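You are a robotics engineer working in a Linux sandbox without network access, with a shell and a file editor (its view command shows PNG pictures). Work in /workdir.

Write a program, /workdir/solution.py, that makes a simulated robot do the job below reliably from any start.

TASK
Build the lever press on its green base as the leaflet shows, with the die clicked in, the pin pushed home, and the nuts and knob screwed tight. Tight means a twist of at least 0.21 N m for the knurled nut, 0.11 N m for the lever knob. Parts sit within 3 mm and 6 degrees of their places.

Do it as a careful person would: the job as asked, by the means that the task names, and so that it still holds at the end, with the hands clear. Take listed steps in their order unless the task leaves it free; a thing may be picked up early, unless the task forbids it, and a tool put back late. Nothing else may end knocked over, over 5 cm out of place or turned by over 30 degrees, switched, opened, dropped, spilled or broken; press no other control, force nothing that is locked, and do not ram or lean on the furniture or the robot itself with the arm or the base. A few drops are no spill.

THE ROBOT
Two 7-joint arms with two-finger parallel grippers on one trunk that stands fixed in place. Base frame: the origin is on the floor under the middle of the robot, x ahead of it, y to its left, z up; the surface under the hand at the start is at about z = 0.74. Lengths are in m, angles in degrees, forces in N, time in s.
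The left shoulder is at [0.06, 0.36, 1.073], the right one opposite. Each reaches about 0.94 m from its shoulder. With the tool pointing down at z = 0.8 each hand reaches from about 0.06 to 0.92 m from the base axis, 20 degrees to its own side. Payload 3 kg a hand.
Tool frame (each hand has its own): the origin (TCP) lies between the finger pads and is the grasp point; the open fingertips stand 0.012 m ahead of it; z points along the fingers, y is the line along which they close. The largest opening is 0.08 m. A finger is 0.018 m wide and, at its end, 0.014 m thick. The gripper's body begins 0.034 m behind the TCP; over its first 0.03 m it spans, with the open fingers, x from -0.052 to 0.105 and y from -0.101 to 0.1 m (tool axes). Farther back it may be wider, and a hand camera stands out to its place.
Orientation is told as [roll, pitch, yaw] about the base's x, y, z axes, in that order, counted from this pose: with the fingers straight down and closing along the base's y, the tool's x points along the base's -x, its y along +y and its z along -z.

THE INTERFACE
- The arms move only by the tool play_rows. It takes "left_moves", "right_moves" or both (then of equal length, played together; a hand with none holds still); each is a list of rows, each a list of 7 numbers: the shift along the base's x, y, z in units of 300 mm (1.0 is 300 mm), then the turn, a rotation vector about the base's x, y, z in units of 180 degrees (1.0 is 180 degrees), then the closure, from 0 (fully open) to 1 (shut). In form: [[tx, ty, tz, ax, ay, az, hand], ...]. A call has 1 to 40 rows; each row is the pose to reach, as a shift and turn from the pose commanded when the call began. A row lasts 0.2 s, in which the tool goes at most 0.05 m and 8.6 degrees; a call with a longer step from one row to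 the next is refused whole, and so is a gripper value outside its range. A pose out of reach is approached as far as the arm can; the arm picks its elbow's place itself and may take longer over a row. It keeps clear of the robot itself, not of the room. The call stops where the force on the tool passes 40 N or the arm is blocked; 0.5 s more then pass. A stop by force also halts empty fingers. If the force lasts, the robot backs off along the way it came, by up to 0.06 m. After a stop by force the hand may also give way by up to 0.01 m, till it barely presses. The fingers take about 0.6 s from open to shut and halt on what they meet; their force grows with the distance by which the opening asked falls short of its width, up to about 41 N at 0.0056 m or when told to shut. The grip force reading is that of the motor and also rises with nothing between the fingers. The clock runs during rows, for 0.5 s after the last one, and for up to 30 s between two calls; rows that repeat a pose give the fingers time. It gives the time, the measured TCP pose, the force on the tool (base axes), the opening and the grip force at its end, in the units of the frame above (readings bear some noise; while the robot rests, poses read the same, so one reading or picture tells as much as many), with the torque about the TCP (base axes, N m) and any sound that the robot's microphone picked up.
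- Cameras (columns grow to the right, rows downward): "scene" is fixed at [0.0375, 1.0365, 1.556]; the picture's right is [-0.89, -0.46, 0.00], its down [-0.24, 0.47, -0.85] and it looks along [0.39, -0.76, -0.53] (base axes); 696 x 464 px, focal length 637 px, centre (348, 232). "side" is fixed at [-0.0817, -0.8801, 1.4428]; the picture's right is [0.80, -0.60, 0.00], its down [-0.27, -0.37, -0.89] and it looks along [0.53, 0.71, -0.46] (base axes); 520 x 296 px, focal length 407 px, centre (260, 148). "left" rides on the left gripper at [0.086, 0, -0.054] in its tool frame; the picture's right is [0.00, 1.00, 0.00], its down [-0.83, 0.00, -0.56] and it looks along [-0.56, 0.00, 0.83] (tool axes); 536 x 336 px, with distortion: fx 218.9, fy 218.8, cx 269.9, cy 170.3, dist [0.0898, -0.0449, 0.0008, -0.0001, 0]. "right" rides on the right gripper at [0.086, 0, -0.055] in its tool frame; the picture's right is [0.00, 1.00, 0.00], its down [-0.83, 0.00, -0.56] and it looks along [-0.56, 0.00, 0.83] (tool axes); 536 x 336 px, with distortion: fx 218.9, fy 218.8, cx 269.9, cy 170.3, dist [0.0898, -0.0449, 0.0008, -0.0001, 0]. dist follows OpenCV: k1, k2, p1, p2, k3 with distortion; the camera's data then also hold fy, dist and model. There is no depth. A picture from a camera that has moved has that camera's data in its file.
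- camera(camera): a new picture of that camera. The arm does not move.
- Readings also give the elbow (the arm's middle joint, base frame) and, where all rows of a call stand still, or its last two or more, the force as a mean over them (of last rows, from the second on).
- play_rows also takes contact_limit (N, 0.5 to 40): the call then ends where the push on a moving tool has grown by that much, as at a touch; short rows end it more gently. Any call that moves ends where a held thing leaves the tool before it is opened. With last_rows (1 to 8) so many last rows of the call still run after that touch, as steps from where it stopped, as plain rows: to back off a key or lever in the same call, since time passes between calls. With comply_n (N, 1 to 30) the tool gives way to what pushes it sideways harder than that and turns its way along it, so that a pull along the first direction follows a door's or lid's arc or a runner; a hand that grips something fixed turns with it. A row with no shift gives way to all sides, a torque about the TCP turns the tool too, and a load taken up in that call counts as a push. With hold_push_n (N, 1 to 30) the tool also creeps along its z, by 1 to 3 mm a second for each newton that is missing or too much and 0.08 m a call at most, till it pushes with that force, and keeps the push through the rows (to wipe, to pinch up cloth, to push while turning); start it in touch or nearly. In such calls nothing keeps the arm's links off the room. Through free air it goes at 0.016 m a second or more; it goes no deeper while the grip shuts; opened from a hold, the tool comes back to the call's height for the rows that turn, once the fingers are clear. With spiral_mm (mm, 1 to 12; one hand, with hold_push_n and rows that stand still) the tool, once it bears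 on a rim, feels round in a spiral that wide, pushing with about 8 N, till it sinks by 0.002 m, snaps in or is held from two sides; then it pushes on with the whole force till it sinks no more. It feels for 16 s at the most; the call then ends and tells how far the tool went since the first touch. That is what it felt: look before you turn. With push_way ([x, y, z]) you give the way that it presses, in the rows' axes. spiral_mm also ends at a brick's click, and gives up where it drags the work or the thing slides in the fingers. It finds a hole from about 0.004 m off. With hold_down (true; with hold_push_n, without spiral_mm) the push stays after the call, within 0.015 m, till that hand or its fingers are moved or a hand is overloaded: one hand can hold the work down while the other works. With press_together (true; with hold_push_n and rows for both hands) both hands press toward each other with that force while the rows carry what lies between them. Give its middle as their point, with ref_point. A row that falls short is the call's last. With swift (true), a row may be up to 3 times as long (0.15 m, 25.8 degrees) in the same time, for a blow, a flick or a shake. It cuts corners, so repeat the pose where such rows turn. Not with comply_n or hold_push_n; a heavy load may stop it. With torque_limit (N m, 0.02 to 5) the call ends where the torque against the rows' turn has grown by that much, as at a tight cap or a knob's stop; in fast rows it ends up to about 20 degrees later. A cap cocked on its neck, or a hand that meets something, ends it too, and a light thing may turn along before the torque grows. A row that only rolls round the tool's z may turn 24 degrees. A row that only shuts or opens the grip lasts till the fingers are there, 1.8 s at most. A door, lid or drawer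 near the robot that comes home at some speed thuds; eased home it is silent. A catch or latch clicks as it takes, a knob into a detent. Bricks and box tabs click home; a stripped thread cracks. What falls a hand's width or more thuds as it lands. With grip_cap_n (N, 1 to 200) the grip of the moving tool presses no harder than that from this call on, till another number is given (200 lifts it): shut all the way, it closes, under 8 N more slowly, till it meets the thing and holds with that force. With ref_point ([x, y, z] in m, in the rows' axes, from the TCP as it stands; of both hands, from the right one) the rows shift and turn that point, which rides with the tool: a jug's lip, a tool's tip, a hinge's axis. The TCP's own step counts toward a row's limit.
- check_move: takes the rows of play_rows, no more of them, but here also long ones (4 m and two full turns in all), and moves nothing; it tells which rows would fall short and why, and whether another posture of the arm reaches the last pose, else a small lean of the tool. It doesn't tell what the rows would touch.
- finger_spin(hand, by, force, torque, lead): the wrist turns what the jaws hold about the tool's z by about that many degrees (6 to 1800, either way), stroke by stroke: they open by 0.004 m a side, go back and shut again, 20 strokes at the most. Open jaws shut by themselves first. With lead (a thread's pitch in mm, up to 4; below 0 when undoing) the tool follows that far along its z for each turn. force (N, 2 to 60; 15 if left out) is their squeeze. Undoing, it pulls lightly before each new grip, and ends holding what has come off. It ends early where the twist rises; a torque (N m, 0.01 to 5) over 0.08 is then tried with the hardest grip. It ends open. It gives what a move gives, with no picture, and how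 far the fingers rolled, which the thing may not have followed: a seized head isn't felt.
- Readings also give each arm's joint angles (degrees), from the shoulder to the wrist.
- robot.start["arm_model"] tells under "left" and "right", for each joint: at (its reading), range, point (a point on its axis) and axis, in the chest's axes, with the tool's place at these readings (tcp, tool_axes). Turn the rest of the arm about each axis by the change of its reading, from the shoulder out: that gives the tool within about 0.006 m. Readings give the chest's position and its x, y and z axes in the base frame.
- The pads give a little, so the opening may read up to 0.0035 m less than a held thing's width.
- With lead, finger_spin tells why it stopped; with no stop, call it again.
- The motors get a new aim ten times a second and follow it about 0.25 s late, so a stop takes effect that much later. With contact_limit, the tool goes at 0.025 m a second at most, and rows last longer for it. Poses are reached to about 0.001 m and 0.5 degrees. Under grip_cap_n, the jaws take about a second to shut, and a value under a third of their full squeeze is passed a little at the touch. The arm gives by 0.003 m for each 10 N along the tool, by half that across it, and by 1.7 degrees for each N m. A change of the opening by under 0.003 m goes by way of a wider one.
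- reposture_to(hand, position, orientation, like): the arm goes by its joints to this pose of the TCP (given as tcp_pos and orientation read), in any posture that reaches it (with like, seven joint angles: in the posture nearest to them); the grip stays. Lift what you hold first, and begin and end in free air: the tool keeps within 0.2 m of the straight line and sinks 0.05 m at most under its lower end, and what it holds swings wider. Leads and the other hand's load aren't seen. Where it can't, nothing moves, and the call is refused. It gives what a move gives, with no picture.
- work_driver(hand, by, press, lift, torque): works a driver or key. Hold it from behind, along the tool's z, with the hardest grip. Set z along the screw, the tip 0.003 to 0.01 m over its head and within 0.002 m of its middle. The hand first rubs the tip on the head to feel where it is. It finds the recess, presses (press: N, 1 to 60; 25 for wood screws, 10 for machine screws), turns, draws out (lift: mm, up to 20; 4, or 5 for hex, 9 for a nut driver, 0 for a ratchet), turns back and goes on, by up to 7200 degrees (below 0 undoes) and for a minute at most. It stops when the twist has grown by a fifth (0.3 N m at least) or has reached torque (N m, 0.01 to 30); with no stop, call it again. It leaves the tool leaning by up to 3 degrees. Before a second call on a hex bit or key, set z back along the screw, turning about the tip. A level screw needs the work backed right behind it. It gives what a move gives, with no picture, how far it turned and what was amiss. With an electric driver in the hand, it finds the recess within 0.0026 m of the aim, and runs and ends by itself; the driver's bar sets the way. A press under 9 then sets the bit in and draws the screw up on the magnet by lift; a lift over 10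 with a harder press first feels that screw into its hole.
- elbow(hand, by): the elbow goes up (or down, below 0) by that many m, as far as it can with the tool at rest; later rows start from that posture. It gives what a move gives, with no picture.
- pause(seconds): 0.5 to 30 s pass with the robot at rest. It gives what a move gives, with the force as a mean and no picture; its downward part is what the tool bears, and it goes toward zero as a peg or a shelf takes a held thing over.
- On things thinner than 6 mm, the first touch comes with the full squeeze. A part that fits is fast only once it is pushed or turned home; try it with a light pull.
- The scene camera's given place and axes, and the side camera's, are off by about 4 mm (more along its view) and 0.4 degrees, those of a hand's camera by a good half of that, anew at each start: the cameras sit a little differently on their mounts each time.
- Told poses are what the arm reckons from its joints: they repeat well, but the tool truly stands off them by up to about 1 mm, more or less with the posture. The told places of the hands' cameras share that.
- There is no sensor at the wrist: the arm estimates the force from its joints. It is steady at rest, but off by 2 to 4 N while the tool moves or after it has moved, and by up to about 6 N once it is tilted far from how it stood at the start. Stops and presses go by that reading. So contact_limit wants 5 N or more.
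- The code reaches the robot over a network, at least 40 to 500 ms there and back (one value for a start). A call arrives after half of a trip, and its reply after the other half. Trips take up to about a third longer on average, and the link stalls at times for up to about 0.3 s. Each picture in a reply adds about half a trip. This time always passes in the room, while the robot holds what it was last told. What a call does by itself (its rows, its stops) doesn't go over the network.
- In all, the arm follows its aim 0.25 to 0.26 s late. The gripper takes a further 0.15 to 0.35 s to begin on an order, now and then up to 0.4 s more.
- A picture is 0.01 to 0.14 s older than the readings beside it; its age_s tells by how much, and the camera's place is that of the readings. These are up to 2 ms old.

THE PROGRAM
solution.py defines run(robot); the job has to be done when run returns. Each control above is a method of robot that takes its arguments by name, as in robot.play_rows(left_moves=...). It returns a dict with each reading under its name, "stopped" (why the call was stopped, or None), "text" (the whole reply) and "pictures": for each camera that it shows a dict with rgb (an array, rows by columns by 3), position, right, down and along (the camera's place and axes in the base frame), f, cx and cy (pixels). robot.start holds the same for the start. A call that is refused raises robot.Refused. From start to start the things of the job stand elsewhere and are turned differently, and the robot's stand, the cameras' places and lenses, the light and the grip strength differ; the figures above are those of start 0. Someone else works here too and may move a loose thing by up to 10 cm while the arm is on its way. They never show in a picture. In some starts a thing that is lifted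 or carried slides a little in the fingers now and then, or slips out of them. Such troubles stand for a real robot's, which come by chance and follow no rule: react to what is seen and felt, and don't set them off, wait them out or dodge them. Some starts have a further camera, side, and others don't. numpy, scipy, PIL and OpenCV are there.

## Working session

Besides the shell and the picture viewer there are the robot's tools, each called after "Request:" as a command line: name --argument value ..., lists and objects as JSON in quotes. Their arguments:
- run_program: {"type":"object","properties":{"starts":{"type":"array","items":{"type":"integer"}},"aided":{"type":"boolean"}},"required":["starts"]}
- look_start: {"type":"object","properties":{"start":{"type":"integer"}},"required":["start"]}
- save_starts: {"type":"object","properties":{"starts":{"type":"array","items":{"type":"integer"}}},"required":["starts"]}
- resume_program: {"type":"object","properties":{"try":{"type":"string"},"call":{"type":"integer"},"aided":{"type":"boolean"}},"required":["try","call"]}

Start 0 reads:
t: 0.0
left_tcp_pos: [0.4631, 0.2861, 1.0512]
left_orientation: [0.0, 0.0, -0.1]
left_ft_force: [0.0, 0.0, 0.0]
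left_moment: [0.0, 0.0, 0.0]
left_grip_width: 0.0801
left_gripper_force: 0.0
left_joint angles: [4.5, -22.8, 5.7, 145.4, 2.6, 57.3, 8.2]
left_elbow: [0.0129, 0.3559, 1.3963]
right_tcp_pos: [0.6019, -0.1092, 1.0376]
right_orientation: [0.1, -0.2, 0.2]
right_ft_force: [0.0, 0.0, 0.0]
right_moment: [0.0, 0.0, 0.0]
right_grip_width: 0.0801
right_gripper_force: 0.0
right_joint angles: [19.2, 10.1, 6.0, 110.7, -1.2, 59.1, 25.5]
right_elbow: [0.1859, -0.3069, 1.3699]
chest position: [0.0002, -0.0001, 1.0729]
chest axes: [[1.0, -0.0002, 0.0], [0.0002, 1.0, 0.0], [0.0, 0.0, 1.0]]
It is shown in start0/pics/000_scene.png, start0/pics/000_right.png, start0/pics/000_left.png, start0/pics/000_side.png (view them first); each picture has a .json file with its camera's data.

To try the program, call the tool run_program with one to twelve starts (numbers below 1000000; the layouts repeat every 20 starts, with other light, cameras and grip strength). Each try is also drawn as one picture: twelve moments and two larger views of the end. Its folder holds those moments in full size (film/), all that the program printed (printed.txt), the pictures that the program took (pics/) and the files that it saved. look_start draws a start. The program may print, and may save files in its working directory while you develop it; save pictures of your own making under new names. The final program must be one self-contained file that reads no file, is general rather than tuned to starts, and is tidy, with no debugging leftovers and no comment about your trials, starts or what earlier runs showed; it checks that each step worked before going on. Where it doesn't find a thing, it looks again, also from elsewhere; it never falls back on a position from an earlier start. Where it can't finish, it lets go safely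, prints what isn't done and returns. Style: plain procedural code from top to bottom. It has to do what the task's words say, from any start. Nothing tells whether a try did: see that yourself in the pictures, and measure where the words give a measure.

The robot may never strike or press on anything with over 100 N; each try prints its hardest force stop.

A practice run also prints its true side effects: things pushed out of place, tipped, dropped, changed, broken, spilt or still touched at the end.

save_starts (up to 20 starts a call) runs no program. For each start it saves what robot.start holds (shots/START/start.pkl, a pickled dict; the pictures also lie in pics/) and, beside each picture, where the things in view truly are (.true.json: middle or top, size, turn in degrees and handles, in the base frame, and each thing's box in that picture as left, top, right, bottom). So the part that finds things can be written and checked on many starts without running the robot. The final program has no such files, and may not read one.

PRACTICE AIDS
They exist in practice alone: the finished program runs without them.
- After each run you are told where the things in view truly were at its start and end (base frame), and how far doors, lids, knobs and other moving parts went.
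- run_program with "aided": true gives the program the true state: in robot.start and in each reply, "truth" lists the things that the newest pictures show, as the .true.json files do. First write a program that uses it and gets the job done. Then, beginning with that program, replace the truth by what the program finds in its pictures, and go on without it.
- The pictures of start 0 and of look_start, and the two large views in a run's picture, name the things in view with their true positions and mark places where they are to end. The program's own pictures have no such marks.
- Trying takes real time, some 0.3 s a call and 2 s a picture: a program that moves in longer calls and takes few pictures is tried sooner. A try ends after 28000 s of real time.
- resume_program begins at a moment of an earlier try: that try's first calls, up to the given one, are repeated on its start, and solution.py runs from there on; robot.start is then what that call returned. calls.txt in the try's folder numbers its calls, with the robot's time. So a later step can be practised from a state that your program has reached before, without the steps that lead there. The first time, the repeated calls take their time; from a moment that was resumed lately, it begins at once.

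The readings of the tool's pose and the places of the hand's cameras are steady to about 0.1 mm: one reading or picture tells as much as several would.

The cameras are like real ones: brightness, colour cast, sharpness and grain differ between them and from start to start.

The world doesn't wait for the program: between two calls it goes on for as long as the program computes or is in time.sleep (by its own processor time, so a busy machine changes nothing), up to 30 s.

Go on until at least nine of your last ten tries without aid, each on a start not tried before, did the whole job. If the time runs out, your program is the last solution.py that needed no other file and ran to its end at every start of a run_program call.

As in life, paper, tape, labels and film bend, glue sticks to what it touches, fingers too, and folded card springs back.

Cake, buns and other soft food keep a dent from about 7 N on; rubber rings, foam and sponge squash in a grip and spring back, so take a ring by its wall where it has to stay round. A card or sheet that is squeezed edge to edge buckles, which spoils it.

```bash
cd /workdir; ls -laR . | head -50; cat start0/pics/*.json; nproc; free -g
```

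```text
.:
total 16
drwxr-xr-x  4 agent agent 4096 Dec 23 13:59 .
drwxr-xr-x 22 root  root  4096 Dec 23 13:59 ..
drwxr-xr-x  2 agent agent 4096 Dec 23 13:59 pics
drwxr-xr-x  3 agent agent 4096 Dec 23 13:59 start0

./pics:
total 8
drwxr-xr-x 2 agent agent 4096 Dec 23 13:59 .
drwxr-xr-x 4 agent agent 4096 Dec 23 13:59 ..

./start0:
total 12
drwxr-xr-x 3 agent agent 4096 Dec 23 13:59 .
drwxr-xr-x 4 agent agent 4096 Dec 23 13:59 ..
drwxr-xr-x 2 agent agent 4096 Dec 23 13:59 pics

./start0/pics:
total 1264
drwxr-xr-x 2 agent agent   4096 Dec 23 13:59 .
drwxr-xr-x 3 agent agent   4096 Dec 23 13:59 ..
-rw-r--r-- 1 agent agent    275 Jan  1  1970 000_left.json
-rw-r--r-- 1 agent agent 250603 Jan  1  1970 000_left.png
-rw-r--r-- 1 agent agent    275 Jan  1  1970 000_right.json
-rw-r--r-- 1 agent agent 281372 Jan  1  1970 000_right.png
-rw-r--r-- 1 agent agent    198 Jan  1  1970 000_scene.json
-rw-r--r-- 1 agent agent 480221 Jan  1  1970 000_scene.png
-rw-r--r-- 1 agent agent    199 Jan  1  1970 000_side.json
-rw-r--r-- 1 agent agent 248575 Jan  1  1970 000_side.png
{"position": [0.3758, 0.2854, 1.1059], "right": [0.002, 1.0, -0.0007], "down": [0.8274, -0.0013, 0.5615], "along": [0.5615, -0.0017, -0.8274], "f": 218.9, "cx": 269.9, "cy": 170.3, "fy": 218.8, "dist": [0.0898, -0.0449, 0.0008, -0.0001, 0], "model": "radial", "age_s": 0.092}{"position": [0.5163, -0.1109, 1.0929], "right": [-0.0022, 1.0, 0.0011], "down": [0.8258, 0.0011, 0.5639], "along": [0.5639, 0.0021, -0.8258], "f": 218.9, "cx": 269.9, "cy": 170.3, "fy": 218.8, "dist": [0.0898, -0.0449, 0.0008, -0.0001, 0], "model": "radial", "age_s": 0.101}{"position": [0.0375, 1.0365, 1.556], "right": [-0.8891, -0.4576, 0.0], "down": [-0.2413, 0.4689, -0.8496], "along": [0.3888, -0.7555, -0.5273], "f": 637.4, "cx": 348.0, "cy": 232.0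, "age_s": 0.093}{"position": [-0.0817, -0.8801, 1.4428], "right": [0.8036, -0.5952, 0.0], "down": [-0.274, -0.3699, -0.8878], "along": [0.5284, 0.7134, -0.4603], "f": 406.6, "cx": 260.0, "cy": 148.0, "age_s": 0.096}2
               total        used        free      shared  buff/cache   available
Mem:               3           0           3           0           0           3
Swap:              0           0           0
```

View /workdir/start0/pics/000_scene.png

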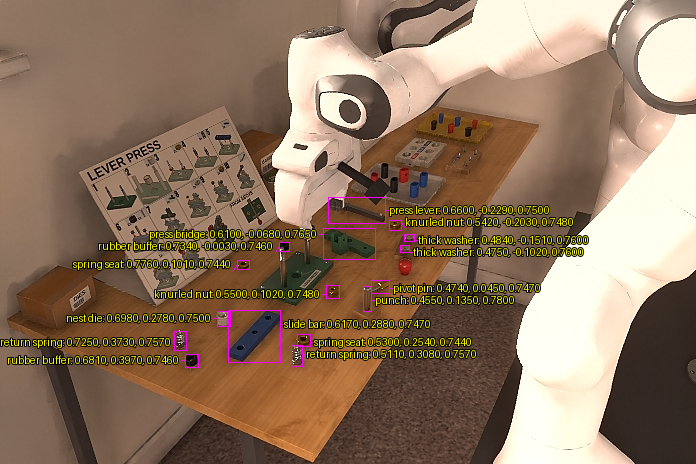

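View /workdir/start0/pics/000_right.png

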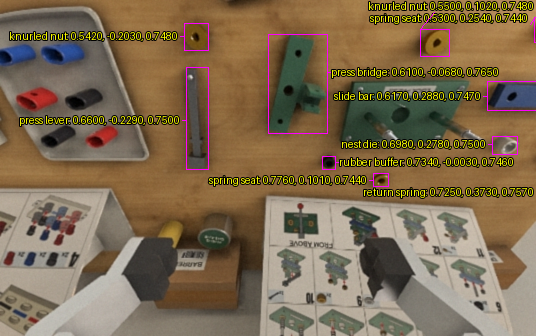

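View /workdir/start0/pics/000_left.png

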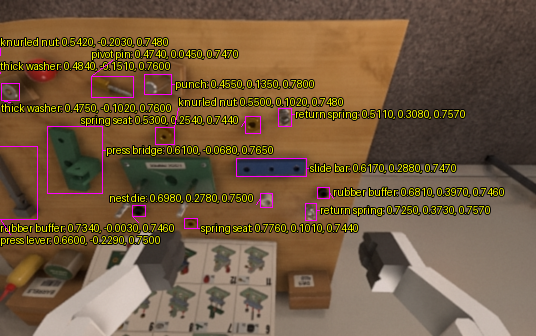

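View /workdir/start0/pics/000_side.png

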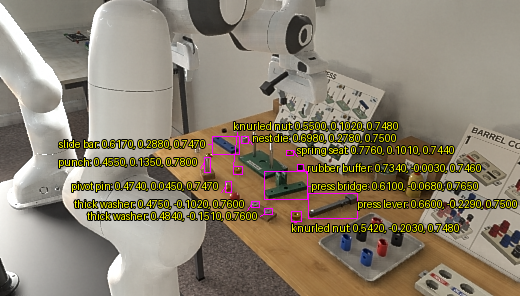

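Request:
save_starts --starts '[0,1,2,3,4,5,6,7,8,9,10,11,12,13,14,15,16,17,18,19]'

```text
shots/0: start.pkl, pics/000_scene.true.json, pics/000_right.true.json, pics/000_left.true.json, pics/000_side.true.json
shots/1: start.pkl, pics/000_scene.true.json, pics/000_right.true.json, pics/000_left.true.json, pics/000_side.true.json
shots/2: start.pkl, pics/000_scene.true.json, pics/000_right.true.json, pics/000_left.true.json, pics/000_side.true.json
shots/3: start.pkl, pics/000_scene.true.json, pics/000_right.true.json, pics/000_left.true.json, pics/000_side.true.json
shots/4: start.pkl, pics/000_scene.true.json, pics/000_right.true.json, pics/000_left.true.json, pics/000_side.true.json
shots/5: start.pkl, pics/000_scene.true.json, pics/000_right.true.json, pics/000_left.true.json, pics/000_side.true.json
shots/6: start.pkl, pics/000_scene.true.json, pics/000_right.true.json, pics/000_left.true.json, pics/000_side.true.json
shots/7: start.pkl, pics/000_scene.true.json, pics/000_right.true.json, pics/000_left.true.json, pics/000_side.true.json
shots/8: start.pkl, pics/000_scene.true.json, pics/000_right.true.json, pics/000_left.true.json, pics/000_side.true.json
shots/9: start.pkl, pics/000_scene.true.json, pics/000_right.true.json, pics/000_left.true.json, pics/000_side.true.json
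shots/10: start.pkl, pics/000_scene.true.json, pics/000_right.true.json, pics/000_left.true.json, pics/000_side.true.json
shots/11: start.pkl, pics/000_scene.true.json, pics/000_right.true.json, pics/000_left.true.json, pics/000_side.true.json
shots/12: start.pkl, pics/000_scene.true.json, pics/000_right.true.json, pics/000_left.true.json, pics/000_side.true.json
shots/13: start.pkl, pics/000_scene.true.json, pics/000_right.true.json, pics/000_left.true.json, pics/000_side.true.json
shots/14: start.pkl, pics/000_scene.true.json, pics/000_right.true.json, pics/000_left.true.json, pics/000_side.true.json
shots/15: start.pkl, pics/000_scene.true.json, pics/000_right.true.json, pics/000_left.true.json, pics/000_side.true.json
shots/16: start.pkl, pics/000_scene.true.json, pics/000_right.true.json, pics/000_left.true.json, pics/000_side.true.json
shots/17: start.pkl, pics/000_scene.true.json, pics/000_right.true.json, pics/000_left.true.json, pics/000_side.true.json
shots/18: start.pkl, pics/000_scene.true.json, pics/000_right.true.json, pics/000_left.true.json, pics/000_side.true.json
shots/19: start.pkl, pics/000_scene.true.json, pics/000_right.true.json, pics/000_left.true.json, pics/000_side.true.json
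```

```bash
cd /workdir; ls -R shots | head -40; cat shots/0/pics/*.true.json | head -400; python3 -c "import cv2, scipy, numpy; print(cv2.__version__, scipy.__version__, numpy.__version__)"; pip list 2>/dev/null
```

```text
shots:
0
1
10
11
12
13
14
15
16
17
18
19
2
3
4
5
6
7
8
9

shots/0:
pics
start.pkl

shots/0/pics:
000_left.json
000_left.png
000_left.true.json
000_right.json
000_right.png
000_right.true.json
000_scene.json
000_scene.png
000_scene.true.json
000_side.json
000_side.png
000_side.true.json

{"time_s": 0.0, "things": [{"name": "spring seat", "centre": [0.776, 0.101, 0.744], "size": [0.026, 0.025, 0.008], "yaw": -143.0, "tilt": 0, "foot_top_z": [0.74, 0.748], "box": [184, 218, 197, 228]}, {"name": "return spring", "centre": [0.511, 0.308, 0.757], "size": [0.018, 0.018, 0.034], "yaw": 117.0, "tilt": 0, "foot_top_z": [0.74, 0.774], "box": [278, 108, 291, 126]}, {"name": "rubber buffer", "centre": [0.734, -0.003, 0.746], "size": [0.022, 0.021, 0.012], "yaw": -145.0, "tilt": 0, "foot_top_z": [0.74, 0.752], "box": [132, 205, 145, 216]}, {"name": "thick washer", "centre": [0.475, -0.102, 0.76], "size": [0.022, 0.021, 0.005], "yaw": -79.0, "tilt": 0, "foot_top_z": [0.758, 0.763], "box": [1, 83, 19, 100]}, {"name": "spring seat", "centre": [0.53, 0.254, 0.744], "size": [0.026, 0.025, 0.008], "yaw": -9.0, "tilt": 0, "foot_top_z": [0.74, 0.748], "box": [245, 116, 260, 133]}, {"name": "return spring", "centre": [0.725, 0.373, 0.757], "size": [0.018, 0.018, 0.034], "yaw": 179.0, "tilt": 0, "foot_top_z": [0.74, 0.774], "box": [305, 203, 316, 220]}, {"name": "rubber buffer", "centre": [0.681, 0.397, 0.746], "size": [0.022, 0.021, 0.012], "yaw": -180.0, "tilt": 0, "foot_top_z": [0.74, 0.752], "box": [317, 187, 329, 198]}, {"name": "thick washer", "centre": [0.484, -0.151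, 0.76], "size": [0.022, 0.021, 0.005], "yaw": -79.0, "tilt": 0, "foot_top_z": [0.758, 0.763], "box": [-22, 91, -6, 106]}, {"name": "slide bar", "centre": [0.617, 0.288, 0.747], "size": [0.132, 0.032, 0.014], "yaw": -89.0, "tilt": 0, "foot_top_z": [0.74, 0.754], "box": [236, 158, 306, 176]}, {"name": "punch", "centre": [0.455, 0.135, 0.78], "size": [0.014, 0.014, 0.068], "yaw": -103.0, "tilt": 0, "foot_top_z": [0.746, 0.814], "box": [144, 74, 171, 94]}, {"name": "press bridge", "centre": [0.61, -0.068, 0.765], "size": [0.132, 0.062, 0.049], "yaw": -13.0, "tilt": 0, "foot_top_z": [0.74, 0.789], "box": [47, 126, 102, 193]}, {"name": "press lever", "centre": [0.66, -0.229, 0.75], "size": [0.028, 0.162, 0.02], "yaw": -97.0, "tilt": 0, "foot_top_z": [0.74, 0.76], "box": [-16, 146, 37, 219]}, {"name": "pivot pin", "centre": [0.474, 0.045, 0.747], "size": [0.014, 0.016, 0.053], "yaw": -114.0, "tilt": 90, "foot_top_z": [0.74, 0.754], "box": [91, 76, 133, 97]}, {"name": "nest die", "centre": [0.698, 0.278, 0.75], "size": [0.024, 0.024, 0.02], "yaw": -127.0, "tilt": 0, "foot_top_z": [0.74, 0.76], "box": [260, 193, 272, 207]}, {"name": "knurled nut", "centre": [0.542, -0.203, 0.748], "size": [0.028, 0.027, 0.016], "yaw": 175.0, "tilt": 0, "foot_top_z": [0.74, 0.756], "box": [-24, 122, -5, 140]}, {"name": "knurled nut", "centre": [0.55, 0.102, 0.748], "size": [0.028, 0.027, 0.016], "yaw": 131.0, "tilt": 0, "foot_top_z": [0.74, 0.756], "box": [155, 127, 174, 144]}]}{"time_s": 0.0, "things": [{"name": "spring seat", "centre": [0.776, 0.101, 0.744], "size": [0.026, 0.025, 0.008], "yaw": -143.0, "tilt": 0, "foot_top_z": [0.74, 0.748], "box": [373, 173, 388, 186]}, {"name": "return spring", "centre": [0.511, 0.308, 0.757], "size": [0.018, 0.018, 0.034], "yaw": 117.0, "tilt": 0, "foot_top_z":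 [0.74, 0.774]}, {"name": "rubber buffer", "centre": [0.734, -0.003, 0.746], "size": [0.022, 0.021, 0.012], "yaw": -145.0, "tilt": 0, "foot_top_z": [0.74, 0.752], "box": [322, 156, 335, 169]}, {"name": "thick washer", "centre": [0.475, -0.102, 0.76], "size": [0.022, 0.021, 0.005], "yaw": -79.0, "tilt": 0, "foot_top_z": [0.758, 0.763]}, {"name": "spring seat", "centre": [0.53, 0.254, 0.744], "size": [0.026, 0.025, 0.008], "yaw": -9.0, "tilt": 0, "foot_top_z": [0.74, 0.748], "box": [534, 17, 555, 42]}, {"name": "return spring", "centre": [0.725, 0.373, 0.757], "size": [0.018, 0.018, 0.034], "yaw": 179.0, "tilt": 0, "foot_top_z": [0.74, 0.774], "box": [538, 152, 564, 171]}, {"name": "rubber buffer", "centre": [0.681, 0.397, 0.746], "size": [0.022, 0.021, 0.012], "yaw": -180.0, "tilt": 0, "foot_top_z": [0.74, 0.752]}, {"name": "thick washer", "centre": [0.484, -0.151, 0.76], "size": [0.022, 0.021, 0.005], "yaw": -79.0, "tilt": 0, "foot_top_z": [0.758, 0.763]}, {"name": "slide bar", "centre": [0.617, 0.288, 0.747], "size": [0.132, 0.032, 0.014], "yaw": -89.0, "tilt": 0, "foot_top_z": [0.74, 0.754], "box": [487, 81, 562, 110]}, {"name": "punch", "centre": [0.455, 0.135, 0.78], "size": [0.014, 0.014, 0.068], "yaw": -103.0, "tilt": 0, "foot_top_z": [0.746, 0.814]}, {"name": "press bridge", "centre": [0.61, -0.068, 0.765], "size": [0.132, 0.062, 0.049], "yaw": -13.0, "tilt": 0, "foot_top_z": [0.74, 0.789], "box": [268, 34, 327, 133]}, {"name": "press lever", "centre": [0.66, -0.229, 0.75], "size": [0.028, 0.162, 0.02], "yaw": -97.0, "tilt": 0, "foot_top_z": [0.74, 0.76], "box": [186, 67, 208, 169]}, {"name": "pivot pin", "centre": [0.474, 0.045, 0.747], "size": [0.014, 0.016, 0.053], "yaw": -114.0, "tilt": 90, "foot_top_z": [0.74, 0.754]}, {"name": "nest die", "centre": [0.698, 0.278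, 0.75], "size": [0.024, 0.024, 0.02], "yaw": -127.0, "tilt": 0, "foot_top_z": [0.74, 0.76], "box": [492, 136, 517, 154]}, {"name": "knurled nut", "centre": [0.542, -0.203, 0.748], "size": [0.028, 0.027, 0.016], "yaw": 175.0, "tilt": 0, "foot_top_z": [0.74, 0.756], "box": [184, 23, 208, 50]}, {"name": "knurled nut", "centre": [0.55, 0.102, 0.748], "size": [0.028, 0.027, 0.016], "yaw": 131.0, "tilt": 0, "foot_top_z": [0.74, 0.756], "box": [420, 29, 449, 56]}]}{"time_s": 0.0, "things": [{"name": "spring seat", "centre": [0.776, 0.101, 0.744], "size": [0.026, 0.025, 0.008], "yaw": -143.0, "tilt": 0, "foot_top_z": [0.74, 0.748], "box": [237, 260, 249, 269]}, {"name": "return spring", "centre": [0.511, 0.308, 0.757], "size": [0.018, 0.018, 0.034], "yaw": 117.0, "tilt": 0, "foot_top_z": [0.74, 0.774], "box": [291, 345, 302, 366]}, {"name": "rubber buffer", "centre": [0.734, -0.003, 0.746], "size": [0.022, 0.021, 0.012], "yaw": -145.0, "tilt": 0, "foot_top_z": [0.74, 0.752], "box": [279, 242, 289, 251]}, {"name": "thick washer", "centre": [0.475, -0.102, 0.76], "size": [0.022, 0.021, 0.005], "yaw": -79.0, "tilt": 0, "foot_top_z": [0.758, 0.763], "box": [400, 245, 409, 252]}, {"name": "spring seat", "centre": [0.53, 0.254, 0.744], "size": [0.026, 0.025, 0.008], "yaw": -9.0, "tilt": 0, "foot_top_z": [0.74, 0.748], "box": [297, 334, 310, 346]}, {"name": "return spring", "centre": [0.725, 0.373, 0.757], "size": [0.018, 0.018, 0.034], "yaw": 179.0, "tilt": 0, "foot_top_z": [0.74, 0.774], "box": [174, 331, 186, 350]}, {"name": "rubber buffer", "centre": [0.681, 0.397, 0.746], "size": [0.022, 0.021, 0.012], "yaw": -180.0, "tilt": 0, "foot_top_z": [0.74, 0.752], "box": [185, 354, 198, 367]}, {"name": "thick washer", "centre": [0.484, -0.151, 0.76], "size": [0.022, 0.021, 0.005], "yaw":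 -79.0, "tilt": 0, "foot_top_z": [0.758, 0.763], "box": [404, 234, 414, 241]}, {"name": "slide bar", "centre": [0.617, 0.288, 0.747], "size": [0.132, 0.032, 0.014], "yaw": -89.0, "tilt": 0, "foot_top_z": [0.74, 0.754], "box": [228, 310, 280, 362]}, {"name": "punch", "centre": [0.455, 0.135, 0.78], "size": [0.014, 0.014, 0.068], "yaw": -103.0, "tilt": 0, "foot_top_z": [0.746, 0.814], "box": [363, 286, 371, 311]}, {"name": "press bridge", "centre": [0.61, -0.068, 0.765], "size": [0.132, 0.062, 0.049], "yaw": -13.0, "tilt": 0, "foot_top_z": [0.74, 0.789], "box": [323, 228, 375, 259]}, {"name": "press lever", "centre": [0.66, -0.229, 0.75], "size": [0.028, 0.162, 0.02], "yaw": -97.0, "tilt": 0, "foot_top_z": [0.74, 0.76], "box": [328, 197, 385, 223]}, {"name": "pivot pin", "centre": [0.474, 0.045, 0.747], "size": [0.014, 0.016, 0.053], "yaw": -114.0, "tilt": 90, "foot_top_z": [0.74, 0.754], "box": [371, 280, 389, 293]}, {"name": "nest die", "centre": [0.698, 0.278, 0.75], "size": [0.024, 0.024, 0.02], "yaw": -127.0, "tilt": 0, "foot_top_z": [0.74, 0.76], "box": [217, 311, 230, 326]}, {"name": "knurled nut", "centre": [0.542, -0.203, 0.748], "size": [0.028, 0.027, 0.016], "yaw": 175.0, "tilt": 0, "foot_top_z": [0.74, 0.756], "box": [389, 220, 401, 230]}, {"name": "knurled nut", "centre": [0.55, 0.102, 0.748], "size": [0.028, 0.027, 0.016], "yaw": 131.0, "tilt": 0, "foot_top_z": [0.74, 0.756], "box": [326, 285, 339, 298]}]}{"time_s": 0.0, "things": [{"name": "spring seat", "centre": [0.776, 0.101, 0.744], "size": [0.026, 0.025, 0.008], "yaw": -143.0, "tilt": 0, "foot_top_z": [0.74, 0.748], "box": [286, 150, 293, 155]}, {"name": "return spring", "centre": [0.511, 0.308, 0.757], "size": [0.018, 0.018, 0.034], "yaw": 117.0, "tilt": 0, "foot_top_z": [0.74, 0.774]}, {"name": "rubber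 buffer", "centre": [0.734, -0.003, 0.746], "size": [0.022, 0.021, 0.012], "yaw": -145.0, "tilt": 0, "foot_top_z": [0.74, 0.752], "box": [297, 164, 303, 170]}, {"name": "thick washer", "centre": [0.475, -0.102, 0.76], "size": [0.022, 0.021, 0.005], "yaw": -79.0, "tilt": 0, "foot_top_z": [0.758, 0.763], "box": [251, 201, 259, 207]}, {"name": "spring seat", "centre": [0.53, 0.254, 0.744], "size": [0.026, 0.025, 0.008], "yaw": -9.0, "tilt": 0, "foot_top_z": [0.74, 0.748]}, {"name": "return spring", "centre": [0.725, 0.373, 0.757], "size": [0.018, 0.018, 0.034], "yaw": 179.0, "tilt": 0, "foot_top_z": [0.74, 0.774]}, {"name": "rubber buffer", "centre": [0.681, 0.397, 0.746], "size": [0.022, 0.021, 0.012], "yaw": -180.0, "tilt": 0, "foot_top_z": [0.74, 0.752]}, {"name": "thick washer", "centre": [0.484, -0.151, 0.76], "size": [0.022, 0.021, 0.005], "yaw": -79.0, "tilt": 0, "foot_top_z": [0.758, 0.763], "box": [264, 208, 272, 214]}, {"name": "slide bar", "centre": [0.617, 0.288, 0.747], "size": [0.132, 0.032, 0.014], "yaw": -89.0, "tilt": 0, "foot_top_z": [0.74, 0.754], "box": [212, 136, 239, 154]}, {"name": "punch", "centre": [0.455, 0.135, 0.78], "size": [0.014, 0.014, 0.068], "yaw": -103.0, "tilt": 0, "foot_top_z": [0.746, 0.814], "box": [204, 157, 210, 172]}, {"name": "press bridge", "centre": [0.61, -0.068, 0.765], "size": [0.132, 0.062, 0.049], "yaw": -13.0, "tilt": 0, "foot_top_z": [0.74, 0.789], "box": [264, 171, 307, 199]}, {"name": "press lever", "centre": [0.66, -0.229, 0.75], "size": [0.028, 0.162, 0.02], "yaw": -97.0, "tilt": 0, "foot_top_z": [0.74, 0.76], "box": [308, 193, 357, 218]}, {"name": "pivot pin", "centre": [0.474, 0.045, 0.747], "size": [0.014, 0.016, 0.053], "yaw": -114.0, "tilt": 90, "foot_top_z": [0.74, 0.754], "box": [225, 181, 231, 192]}, {"name": "nest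 die", "centre": [0.698, 0.278, 0.75], "size": [0.024, 0.024, 0.02], "yaw": -127.0, "tilt": 0, "foot_top_z": [0.74, 0.76], "box": [241, 136, 248, 143]}, {"name": "knurled nut", "centre": [0.542, -0.203, 0.748], "size": [0.028, 0.027, 0.016], "yaw": 175.0, "tilt": 0, "foot_top_z": [0.74, 0.756], "box": [291, 211, 301, 221]}, {"name": "knurled nut", "centre": [0.55, 0.102, 0.748], "size": [0.028, 0.027, 0.016], "yaw": 131.0, "tilt": 0, "foot_top_z": [0.74, 0.756], "box": [233, 166, 242, 174]}]}4.12.0 1.16.1 2.3.5
```

```bash
cd /workdir; cat > /tmp/a.py <<'E'
import pickle, json, numpy as np
s=pickle.load(open('shots/0/start.pkl','rb'))
for k,v in s.items():
    if k=='pictures':
        for c,p in v.items(): print(c,{a:(b if a!='rgb' else b.shape) for a,b in p.items()})
    else: print(k,':',v)
E
python3 /tmp/a.py; cat > /tmp/b.py <<'E'
import json,glob
for i in range(20):
    th={}
    for f in glob.glob(f'shots/{i}/pics/*.true.json'):
        d=json.load(open(f))
        for t in d['things']:
            t.pop('box',None)
            th[(t['name'],tuple(t['centre']))]=t
        ks=[k for k in d if k not in('time_s','things')]
        if ks: print(ks)
    print(i,len(th))
    if i<3:
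      for k in sorted(th): print('  ',list(th[k].values()))
E
python3 /tmp/b.py
```

```text
stopped : None
text : t: 0.0
left_tcp_pos: [0.4631, 0.2861, 1.0512]
left_orientation: [0.0, 0.0, -0.1]
left_ft_force: [0.0, 0.0, 0.0]
left_moment: [0.0, 0.0, 0.0]
left_grip_width: 0.0801
left_gripper_force: 0.0
left_joint angles: [4.5, -22.8, 5.7, 145.4, 2.6, 57.3, 8.2]
left_elbow: [0.0129, 0.3559, 1.3963]
right_tcp_pos: [0.6019, -0.1092, 1.0376]
right_orientation: [0.1, -0.2, 0.2]
right_ft_force: [0.0, 0.0, 0.0]
right_moment: [0.0, 0.0, 0.0]
right_grip_width: 0.0801
right_gripper_force: 0.0
right_joint angles: [19.2, 10.1, 6.0, 110.7, -1.2, 59.1, 25.5]
right_elbow: [0.1859, -0.3069, 1.3699]
chest position: [0.0002, -0.0001, 1.0729]
chest axes: [[1.0, -0.0002, 0.0], [0.0002, 1.0, 0.0], [0.0, 0.0, 1.0]]
t : 0.0
left_tcp_pos : [0.4631, 0.2861, 1.0512]
left_orientation : [0.0, 0.0, -0.1]
left_ft_force : [0.0, 0.0, 0.0]
left_moment : [0.0, 0.0, 0.0]
left_grip_width : 0.0801
left_gripper_force : 0.0
left_joint angles : [4.5, -22.8, 5.7, 145.4, 2.6, 57.3, 8.2]
left_elbow : [0.0129, 0.3559, 1.3963]
right_tcp_pos : [0.6019, -0.1092, 1.0376]
right_orientation : [0.1, -0.2, 0.2]
right_ft_force : [0.0, 0.0, 0.0]
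right_moment : [0.0, 0.0, 0.0]
right_grip_width : 0.0801
right_gripper_force : 0.0
right_joint angles : [19.2, 10.1, 6.0, 110.7, -1.2, 59.1, 25.5]
right_elbow : [0.1859, -0.3069, 1.3699]
chest position : [0.0002, -0.0001, 1.0729]
chest axes : [[1.0, -0.0002, 0.0], [0.0002, 1.0, 0.0], [0.0, 0.0, 1.0]]
scene {'position': array([0.0375, 1.0365, 1.556 ]), 'right': array([-0.8891, -0.4576,  0.    ]), 'down': array([-0.2413,  0.4689, -0.8496]), 'along': array([ 0.3888, -0.7555, -0.5273]), 'f': 637.4, 'cx': 348.0, 'cy': 232.0, 'age_s': 0.093, 'rgb': (464, 696, 3)}
right {'position': array([ 0.5163, -0.1109,  1.0929]), 'right': array([-0.0022,  1.    ,  0.0011]), 'down': array([0.8258, 0.0011, 0.5639]), 'along': array([ 0.5639,  0.0021, -0.8258]), 'f': 218.9, 'cx': 269.9, 'cy': 170.3, 'fy': 218.8, 'dist': array([ 0.0898, -0.0449,  0.0008, -0.0001,  0.    ]), 'model': 'radial', 'age_s': 0.101, 'rgb': (336, 536, 3)}
left {'position': array([0.3758, 0.2854, 1.1059]), 'right': array([ 2.e-03,  1.e+00, -7.e-04]), 'down': array([ 0.8274, -0.0013,  0.5615]), 'along': array([ 0.5615, -0.0017, -0.8274]), 'f': 218.9, 'cx': 269.9, 'cy': 170.3, 'fy': 218.8, 'dist': array([ 0.0898, -0.0449,  0.0008, -0.0001,  0.    ]), 'model': 'radial', 'age_s': 0.092, 'rgb': (336, 536, 3)}
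side {'position': array([-0.0817, -0.8801,  1.4428]), 'right': array([ 0.8036, -0.5952,  0.    ]), 'down': array([-0.274 , -0.3699, -0.8878]), 'along': array([ 0.5284,  0.7134, -0.4603]), 'f': 406.6, 'cx': 260.0, 'cy': 148.0, 'age_s': 0.096, 'rgb': (296, 520, 3)}
arm_model : {'left': {'at': [4.45, -22.83, 5.67, 145.43, 2.6, 57.3, 8.21], 'range': [[-164.0, 164.0], [-99.0, 99.0], [-164.0, 164.0], [6.0, 174.0], [-164.0, 164.0], [-33.0, 179.0], [-209.0, 119.0]], 'point': [[0.06, 0.36, 0.0], [0.06, 0.36, 0.0], [-0.0622, 0.3695, 0.2912], [0.0126, 0.3555, 0.3231], [0.3759, 0.2989, 0.1851], [0.3759, 0.2989, 0.1851], [0.463, 0.2862, 0.0782]], 'axis': [[0.0, 0.0, -1.0], [0.0776, 0.997, 0.0], [0.3868, -0.0301, -0.9217], [0.1681, 0.985, 0.0383], [-0.833, 0.1211, 0.5399], [0.1439, 0.9896, 0.0001], [-0.0004, 0.0, 1.0]], 'slides': [False, False, False, False, False, False, False], 'tcp': [0.4631, 0.2862, -0.0218], 'tool_axes': [[-1.0, 0.0011, -0.0004], [0.0011, 1.0, 0.0], [0.0004, 0.0, -1.0]]}, 'right': {'at': [19.16, 10.11, 5.98, 110.7, -1.2, 59.06, 25.5], 'range': [[-164.0, 164.0], [-99.0, 99.0], [-164.0, 164.0], [6.0, 174.0], [-164.0, 164.0], [-33.0, 179.0], [-209.0, 119.0]], 'point': [[0.06, -0.36, 0.0], [0.06, -0.36, 0.0], [0.1124, -0.3418, 0.3111], [0.1859, -0.3072, 0.2967], [0.5221, -0.1475, 0.1713], [0.5221, -0.1475, 0.1713], [0.6017, -0.1092, 0.0646]], 'axis': [[0.0, 0.0, 1.0], [-0.3282, 0.9446, 0.0], [0.1658, 0.0576, 0.9845], [-0.4233, 0.9058, 0.0183], [0.7746, 0.3723, -0.5112], [-0.4331, 0.9014, 0.0003], [0.0029, 0.0018, -1.0]], 'slides': [False, False, False, False, False, False, False], 'tcp': [0.602, -0.109, -0.0354], 'tool_axes': [[-1.0, -0.0028, -0.0029], [-0.0029, 1.0, 0.0017], [0.0029, 0.0018, -1.0]]}}
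0 16
   ['knurled nut', [0.542, -0.203, 0.748], [0.028, 0.027, 0.016], 175.0, 0, [0.74, 0.756]]
   ['knurled nut', [0.55, 0.102, 0.748], [0.028, 0.027, 0.016], 131.0, 0, [0.74, 0.756]]
   ['nest die', [0.698, 0.278, 0.75], [0.024, 0.024, 0.02], -127.0, 0, [0.74, 0.76]]
   ['pivot pin', [0.474, 0.045, 0.747], [0.014, 0.016, 0.053], -114.0, 90, [0.74, 0.754]]
   ['press bridge', [0.61, -0.068, 0.765], [0.132, 0.062, 0.049], -13.0, 0, [0.74, 0.789]]
   ['press lever', [0.66, -0.229, 0.75], [0.028, 0.162, 0.02], -97.0, 0, [0.74, 0.76]]
   ['punch', [0.455, 0.135, 0.78], [0.014, 0.014, 0.068], -103.0, 0, [0.746, 0.814]]
   ['return spring', [0.511, 0.308, 0.757], [0.018, 0.018, 0.034], 117.0, 0, [0.74, 0.774]]
   ['return spring', [0.725, 0.373, 0.757], [0.018, 0.018, 0.034], 179.0, 0, [0.74, 0.774]]
   ['rubber buffer', [0.681, 0.397, 0.746], [0.022, 0.021, 0.012], -180.0, 0, [0.74, 0.752]]
   ['rubber buffer', [0.734, -0.003, 0.746], [0.022, 0.021, 0.012], -145.0, 0, [0.74, 0.752]]
   ['slide bar', [0.617, 0.288, 0.747], [0.132, 0.032, 0.014], -89.0, 0, [0.74, 0.754]]
   ['spring seat', [0.53, 0.254, 0.744], [0.026, 0.025, 0.008], -9.0, 0, [0.74, 0.748]]
   ['spring seat', [0.776, 0.101, 0.744], [0.026, 0.025, 0.008], -143.0, 0, [0.74, 0.748]]
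   ['thick washer', [0.475, -0.102, 0.76], [0.022, 0.021, 0.005], -79.0, 0, [0.758, 0.763]]
   ['thick washer', [0.484, -0.151, 0.76], [0.022, 0.021, 0.005], -79.0, 0, [0.758, 0.763]]
1 16
   ['knurled nut', [0.39, -0.267, 0.748], [0.028, 0.027, 0.016], 7.0, 0, [0.74, 0.756]]
   ['knurled nut', [0.679, -0.071, 0.748], [0.028, 0.027, 0.016], -161.0, 0, [0.74, 0.756]]
   ['nest die', [0.422, 0.267, 0.75], [0.024, 0.024, 0.02], 154.0, 0, [0.74, 0.76]]
   ['pivot pin', [0.409, 0.093, 0.747], [0.014, 0.016, 0.053], -111.0, 90, [0.74, 0.754]]
   ['press bridge', [0.687, -0.176, 0.765], [0.132, 0.062, 0.049], -176.0, 0, [0.74, 0.789]]
   ['press lever', [0.557, -0.299, 0.75], [0.028, 0.162, 0.02], -87.0, 0, [0.74, 0.76]]
   ['punch', [0.518, 0.213, 0.78], [0.014, 0.014, 0.068], -73.0, 0, [0.746, 0.814]]
   ['return spring', [0.366, 0.157, 0.757], [0.018, 0.018, 0.034], -108.0, 0, [0.74, 0.774]]
   ['return spring', [0.715, 0.142, 0.757], [0.018, 0.018, 0.034], 129.0, 0, [0.74, 0.774]]
   ['rubber buffer', [0.458, 0.03, 0.746], [0.022, 0.021, 0.012], -56.0, 0, [0.74, 0.752]]
   ['rubber buffer', [0.576, 0.349, 0.746], [0.022, 0.021, 0.012], 78.0, 0, [0.74, 0.752]]
   ['slide bar', [0.679, 0.286, 0.747], [0.132, 0.032, 0.014], 14.0, 0, [0.74, 0.754]]
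   ['spring seat', [0.473, 0.119, 0.744], [0.026, 0.025, 0.008], -130.0, 0, [0.74, 0.748]]
   ['spring seat', [0.643, 0.161, 0.744], [0.026, 0.025, 0.008], -162.0, 0, [0.74, 0.748]]
   ['thick washer', [0.395, -0.07, 0.76], [0.022, 0.021, 0.005], -64.0, 0, [0.758, 0.763]]
   ['thick washer', [0.417, -0.115, 0.76], [0.022, 0.021, 0.005], -64.0, 0, [0.758, 0.763]]
2 16
   ['knurled nut', [0.268, -0.063, 0.748], [0.028, 0.027, 0.016], 102.0, 0, [0.74, 0.756]]
   ['knurled nut', [0.318, -0.199, 0.748], [0.028, 0.027, 0.016], 9.0, 0, [0.74, 0.756]]
   ['nest die', [0.44, 0.417, 0.75], [0.024, 0.024, 0.02], 26.0, 0, [0.74, 0.76]]
   ['pivot pin', [0.33, 0.065, 0.747], [0.014, 0.016, 0.053], -66.0, 90, [0.74, 0.754]]
   ['press bridge', [0.493, -0.089, 0.765], [0.132, 0.062, 0.049], -117.0, 0, [0.74, 0.789]]
   ['press lever', [0.553, -0.25, 0.75], [0.028, 0.162, 0.02], -90.0, 0, [0.74, 0.76]]
   ['punch', [0.307, 0.157, 0.78], [0.014, 0.014, 0.068], -76.0, 0, [0.746, 0.814]]
   ['return spring', [0.259, 0.302, 0.757], [0.018, 0.018, 0.034], -54.0, 0, [0.74, 0.774]]
   ['return spring', [0.578, 0.373, 0.757], [0.018, 0.018, 0.034], -52.0, 0, [0.74, 0.774]]
   ['rubber buffer', [0.57, 0.187, 0.746], [0.022, 0.021, 0.012], -145.0, 0, [0.74, 0.752]]
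   ['rubber buffer', [0.587, 0.041, 0.746], [0.022, 0.021, 0.012], -14.0, 0, [0.74, 0.752]]
   ['slide bar', [0.506, 0.322, 0.747], [0.132, 0.032, 0.014], -76.0, 0, [0.74, 0.754]]
   ['spring seat', [0.387, 0.128, 0.744], [0.026, 0.025, 0.008], 113.0, 0, [0.74, 0.748]]
   ['spring seat', [0.388, 0.279, 0.744], [0.026, 0.025, 0.008], 150.0, 0, [0.74, 0.748]]
   ['thick washer', [0.383, -0.088, 0.76], [0.022, 0.021, 0.005], -99.0, 0, [0.758, 0.763]]
   ['thick washer', [0.39, -0.039, 0.76], [0.022, 0.021, 0.005], -99.0, 0, [0.758, 0.763]]
3 16
4 16
5 16
6 16
7 16
8 16
9 16
10 16
11 16
12 16
13 16
14 16
15 16
16 16
17 16
18 16
19 16
```

```bash
cd /workdir; mkdir -p v; python3 -c "
from PIL import Image
im=Image.open('shots/0/pics/000_scene.png'); im.crop((60,90,480,400)).resize((1680,1240),Image.LANCZOS).save('v/a.png')
"; python3 -c "import torch" ; python3 -c "import mujoco"; python3 -c "import sklearn"; python3 -c "import matplotlib";python3 -c "import numba"; which gcc g++; python3 --version
```

```text
Python 3.13.15Traceback (most recent call last):
  File "<string>", line 1, in <module>
    import torch
ModuleNotFoundError: No module named 'torch'
Traceback (most recent call last):
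  File "<string>", line 1, in <module>
    import sklearn
ModuleNotFoundError: No module named 'sklearn'
Traceback (most recent call last):
  File "<string>", line 1, in <module>
    import matplotlib
ModuleNotFoundError: No module named 'matplotlib'
Traceback (most recent call last):
  File "<string>", line 1, in <module>
    import numba
ModuleNotFoundError: No module named 'numba'
which: no gcc in (/usr/local/sbin:/usr/local/bin:/usr/sbin:/usr/bin:/sbin:/bin)
which: no g++ in (/usr/local/sbin:/usr/local/bin:/usr/sbin:/usr/bin:/sbin:/bin)
```

View /workdir/v/a.png

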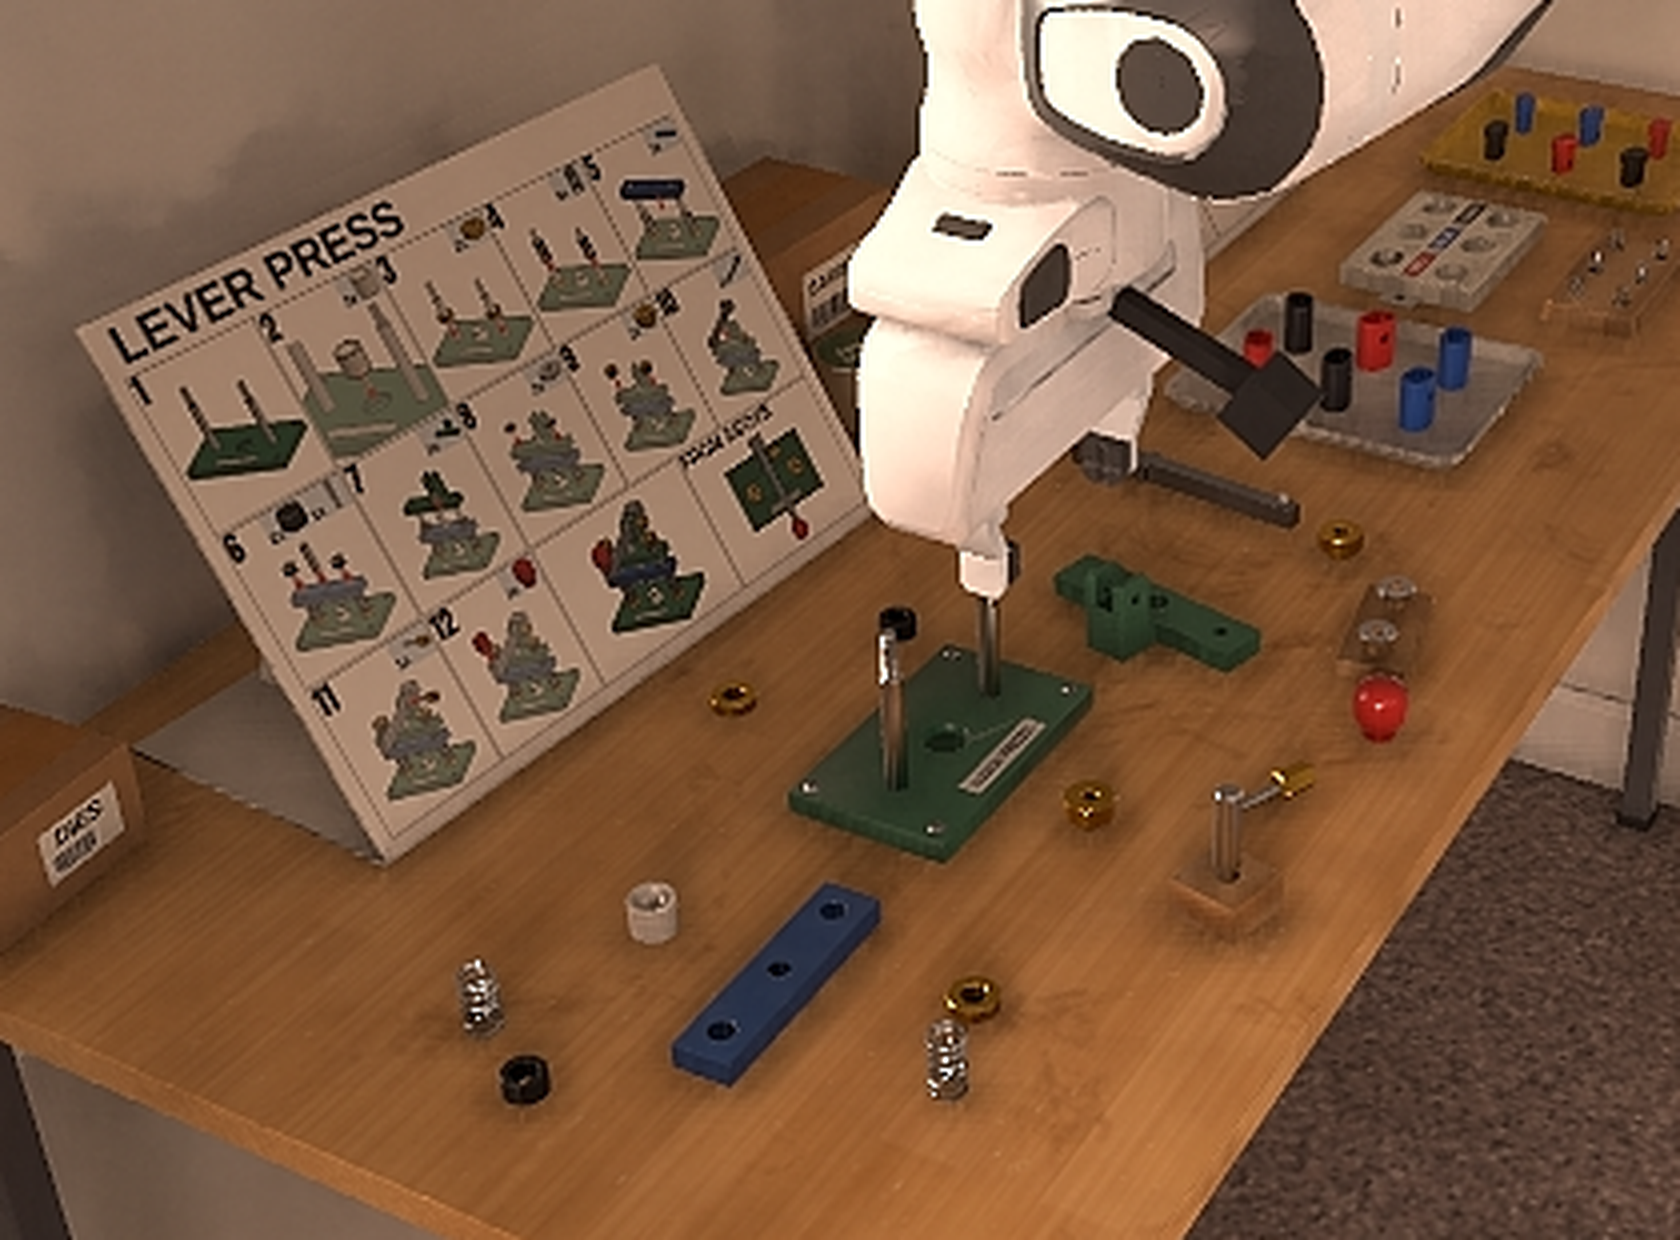

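```bash
cd /workdir; cat > /tmp/m.py <<'E'
from PIL import Image
import pickle
for k in range(2):
  W=Image.new('RGB',(696*3,464*4))
  for j in range(10):
    i=k*10+j
    im=Image.open(f'shots/{i}/pics/000_scene.png')
    W.paste(im,((j%3)*696,(j//3)*464))
  W.save(f'v/m{k}.png')
for i in range(20):
    s=pickle.load(open(f'shots/{i}/start.pkl','rb'))
    print(i,s['left_tcp_pos'],s['right_tcp_pos'],s['chest position'],[(c,p['rgb'].shape[:2],p['f']) for c,p in s['pictures'].items()], s['pictures']['left']['dist'], s['arm_model']['left']['point'][0])
E
python3 /tmp/m.py
```

```text
0 [0.4631, 0.2861, 1.0512] [0.6019, -0.1092, 1.0376] [0.0002, -0.0001, 1.0729] [('scene', (464, 696), 637.4), ('right', (336, 536), 218.9), ('left', (336, 536), 218.9), ('side', (296, 520), 406.6)] [ 0.0898 -0.0449  0.0008 -0.0001  0.    ] [0.06, 0.36, 0.0]
1 [0.6135, 0.3296, 1.0258] [0.647, -0.1862, 1.0949] [0.0001, 0.0, 1.073] [('scene', (464, 696), 609.0), ('right', (336, 536), 218.9), ('left', (336, 536), 218.9), ('side', (296, 520), 383.9)] [ 0.0898 -0.0449  0.0008 -0.0001  0.    ] [0.06, 0.36, 0.0]
2 [0.5427, 0.2366, 1.0337] [0.5311, -0.2344, 1.1256] [0.0001, -0.0001, 1.0729] [('scene', (464, 696), 596.1), ('right', (336, 536), 218.9), ('left', (336, 536), 218.9), ('side', (296, 520), 375.0)] [ 0.0898 -0.0449  0.0008 -0.0001  0.    ] [0.06, 0.36, 0.0]
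3 [0.4489, 0.2802, 1.0255] [0.5913, -0.1062, 1.0278] [0.0, 0.0001, 1.073] [('scene', (464, 696), 637.4), ('right', (336, 536), 218.9), ('left', (336, 536), 218.9), ('side', (296, 520), 332.3)] [ 0.0898 -0.0449  0.0008 -0.0001  0.    ] [0.06, 0.36, 0.0]
4 [0.5177, 0.2849, 1.0545] [0.6572, -0.138, 1.0509] [0.0001, -0.0001, 1.0729] [('scene', (464, 696), 543.8), ('right', (336, 536), 218.9), ('left', (336, 536), 218.9), ('side', (296, 520), 406.6)] [ 0.0898 -0.0449  0.0008 -0.0001  0.    ] [0.06, 0.36, 0.0]
5 [0.5148, 0.3029, 1.0751] [0.5073, -0.1909, 1.073] [0.0001, 0.0001, 1.0729] [('scene', (464, 696), 540.9), ('right', (336, 536), 218.9), ('left', (336, 536), 218.9), ('side', (296, 520), 389.5)] [ 0.0898 -0.0449  0.0008 -0.0001  0.    ] [0.06, 0.36, 0.0]
6 [0.5253, 0.3475, 1.0605] [0.406, -0.0611, 1.0971] [0.0, 0.0, 1.0731] [('scene', (464, 696), 569.8), ('right', (336, 536), 218.9), ('left', (336, 536), 218.9), ('side', (296, 520), 401.8)] [ 0.0898 -0.0449  0.0008 -0.0001  0.    ] [0.06, 0.36, 0.0]
7 [0.6154, 0.1367, 1.1295] [0.4506, -0.3019, 1.0302] [-0.0001, 0.0, 1.0729] [('scene', (464, 696), 557.4), ('right', (336, 536), 218.9), ('left', (336, 536), 218.9), ('side', (296, 520), 347.1)] [ 0.0898 -0.0449  0.0008 -0.0001  0.    ] [0.06, 0.36, 0.0]
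8 [0.4991, 0.2635, 1.0612] [0.6767, -0.1388, 1.0348] [0.0001, 0.0001, 1.0731] [('scene', (464, 696), 637.4), ('right', (336, 536), 218.9), ('left', (336, 536), 218.9), ('side', (296, 520), 315.8)] [ 0.0898 -0.0449  0.0008 -0.0001  0.    ] [0.06, 0.36, 0.0]
9 [0.6466, 0.2594, 1.1182] [0.6143, -0.2992, 1.1093] [-0.0001, -0.0001, 1.0729] [('scene', (464, 696), 558.7), ('right', (336, 536), 218.9), ('left', (336, 536), 218.9), ('side', (296, 520), 397.7)] [ 0.0898 -0.0449  0.0008 -0.0001  0.    ] [0.06, 0.36, 0.0]
10 [0.5058, 0.4469, 1.0333] [0.6132, -0.0944, 1.1132] [0.0001, 0.0001, 1.0729] [('scene', (464, 696), 477.5), ('right', (336, 536), 218.9), ('left', (336, 536), 218.9), ('side', (296, 520), 358.5)] [ 0.0898 -0.0449  0.0008 -0.0001  0.    ] [0.06, 0.36, 0.0]
11 [0.557, 0.3821, 1.0567] [0.5119, -0.0963, 1.0263] [0.0, -0.0, 1.0728] [('scene', (464, 696), 572.0), ('right', (336, 536), 218.9), ('left', (336, 536), 218.9), ('side', (296, 520), 371.4)] [ 0.0898 -0.0449  0.0008 -0.0001  0.    ] [0.06, 0.36, 0.0]
12 [0.5968, 0.3488, 1.1309] [0.5175, -0.1821, 1.0287] [-0.0, -0.0001, 1.0729] [('scene', (464, 696), 523.3), ('right', (336, 536), 218.9), ('left', (336, 536), 218.9), ('side', (296, 520), 383.9)] [ 0.0898 -0.0449  0.0008 -0.0001  0.    ] [0.06, 0.36, 0.0]
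13 [0.46, 0.2825, 1.0287] [0.4064, -0.0599, 1.0826] [-0.0, -0.0001, 1.0729] [('scene', (464, 696), 637.4), ('right', (336, 536), 218.9), ('left', (336, 536), 218.9), ('side', (296, 520), 406.6)] [ 0.0898 -0.0449  0.0008 -0.0001  0.    ] [0.06, 0.36, 0.0]
14 [0.6756, 0.156, 1.0512] [0.6044, -0.3248, 1.0853] [-0.0002, 0.0001, 1.0731] [('scene', (464, 696), 637.4), ('right', (336, 536), 218.9), ('left', (336, 536), 218.9), ('side', (296, 520), 406.6)] [ 0.0898 -0.0449  0.0008 -0.0001  0.    ] [0.06, 0.36, 0.0]
15 [0.4969, 0.2626, 1.0387] [0.6382, -0.2824, 1.1205] [-0.0001, -0.0, 1.0729] [('scene', (464, 696), 534.2), ('right', (336, 536), 218.9), ('left', (336, 536), 218.9), ('side', (296, 520), 406.1)] [ 0.0898 -0.0449  0.0008 -0.0001  0.    ] [0.06, 0.36, 0.0]
16 [0.4066, 0.3416, 1.0985] [0.5431, -0.0935, 1.0443] [0.0001, -0.0001, 1.073] [('scene', (464, 696), 526.2), ('right', (336, 536), 218.9), ('left', (336, 536), 218.9), ('side', (296, 520), 365.6)] [ 0.0898 -0.0449  0.0008 -0.0001  0.    ] [0.06, 0.36, 0.0]
17 [0.476, 0.3337, 1.0853] [0.6448, -0.1844, 1.0476] [0.0001, 0.0001, 1.073] [('scene', (464, 696), 502.6), ('right', (336, 536), 218.9), ('left', (336, 536), 218.9), ('side', (296, 520), 328.1)] [ 0.0898 -0.0449  0.0008 -0.0001  0.    ] [0.06, 0.36, 0.0]
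18 [0.5871, 0.3562, 1.1051] [0.6522, -0.2099, 1.1075] [-0.0, 0.0001, 1.073] [('scene', (464, 696), 606.6), ('right', (336, 536), 218.9), ('left', (336, 536), 218.9), ('side', (296, 520), 388.6)] [ 0.0898 -0.0449  0.0008 -0.0001  0.    ] [0.06, 0.36, 0.0]
19 [0.4537, 0.2495, 1.1214] [0.6223, -0.1142, 1.0909] [-0.0, 0.0001, 1.0729] [('scene', (464, 696), 603.7), ('right', (336, 536), 218.9), ('left', (336, 536), 218.9), ('side', (296, 520), 406.6)] [ 0.0898 -0.0449  0.0008 -0.0001  0.    ] [0.06, 0.36, 0.0]
```

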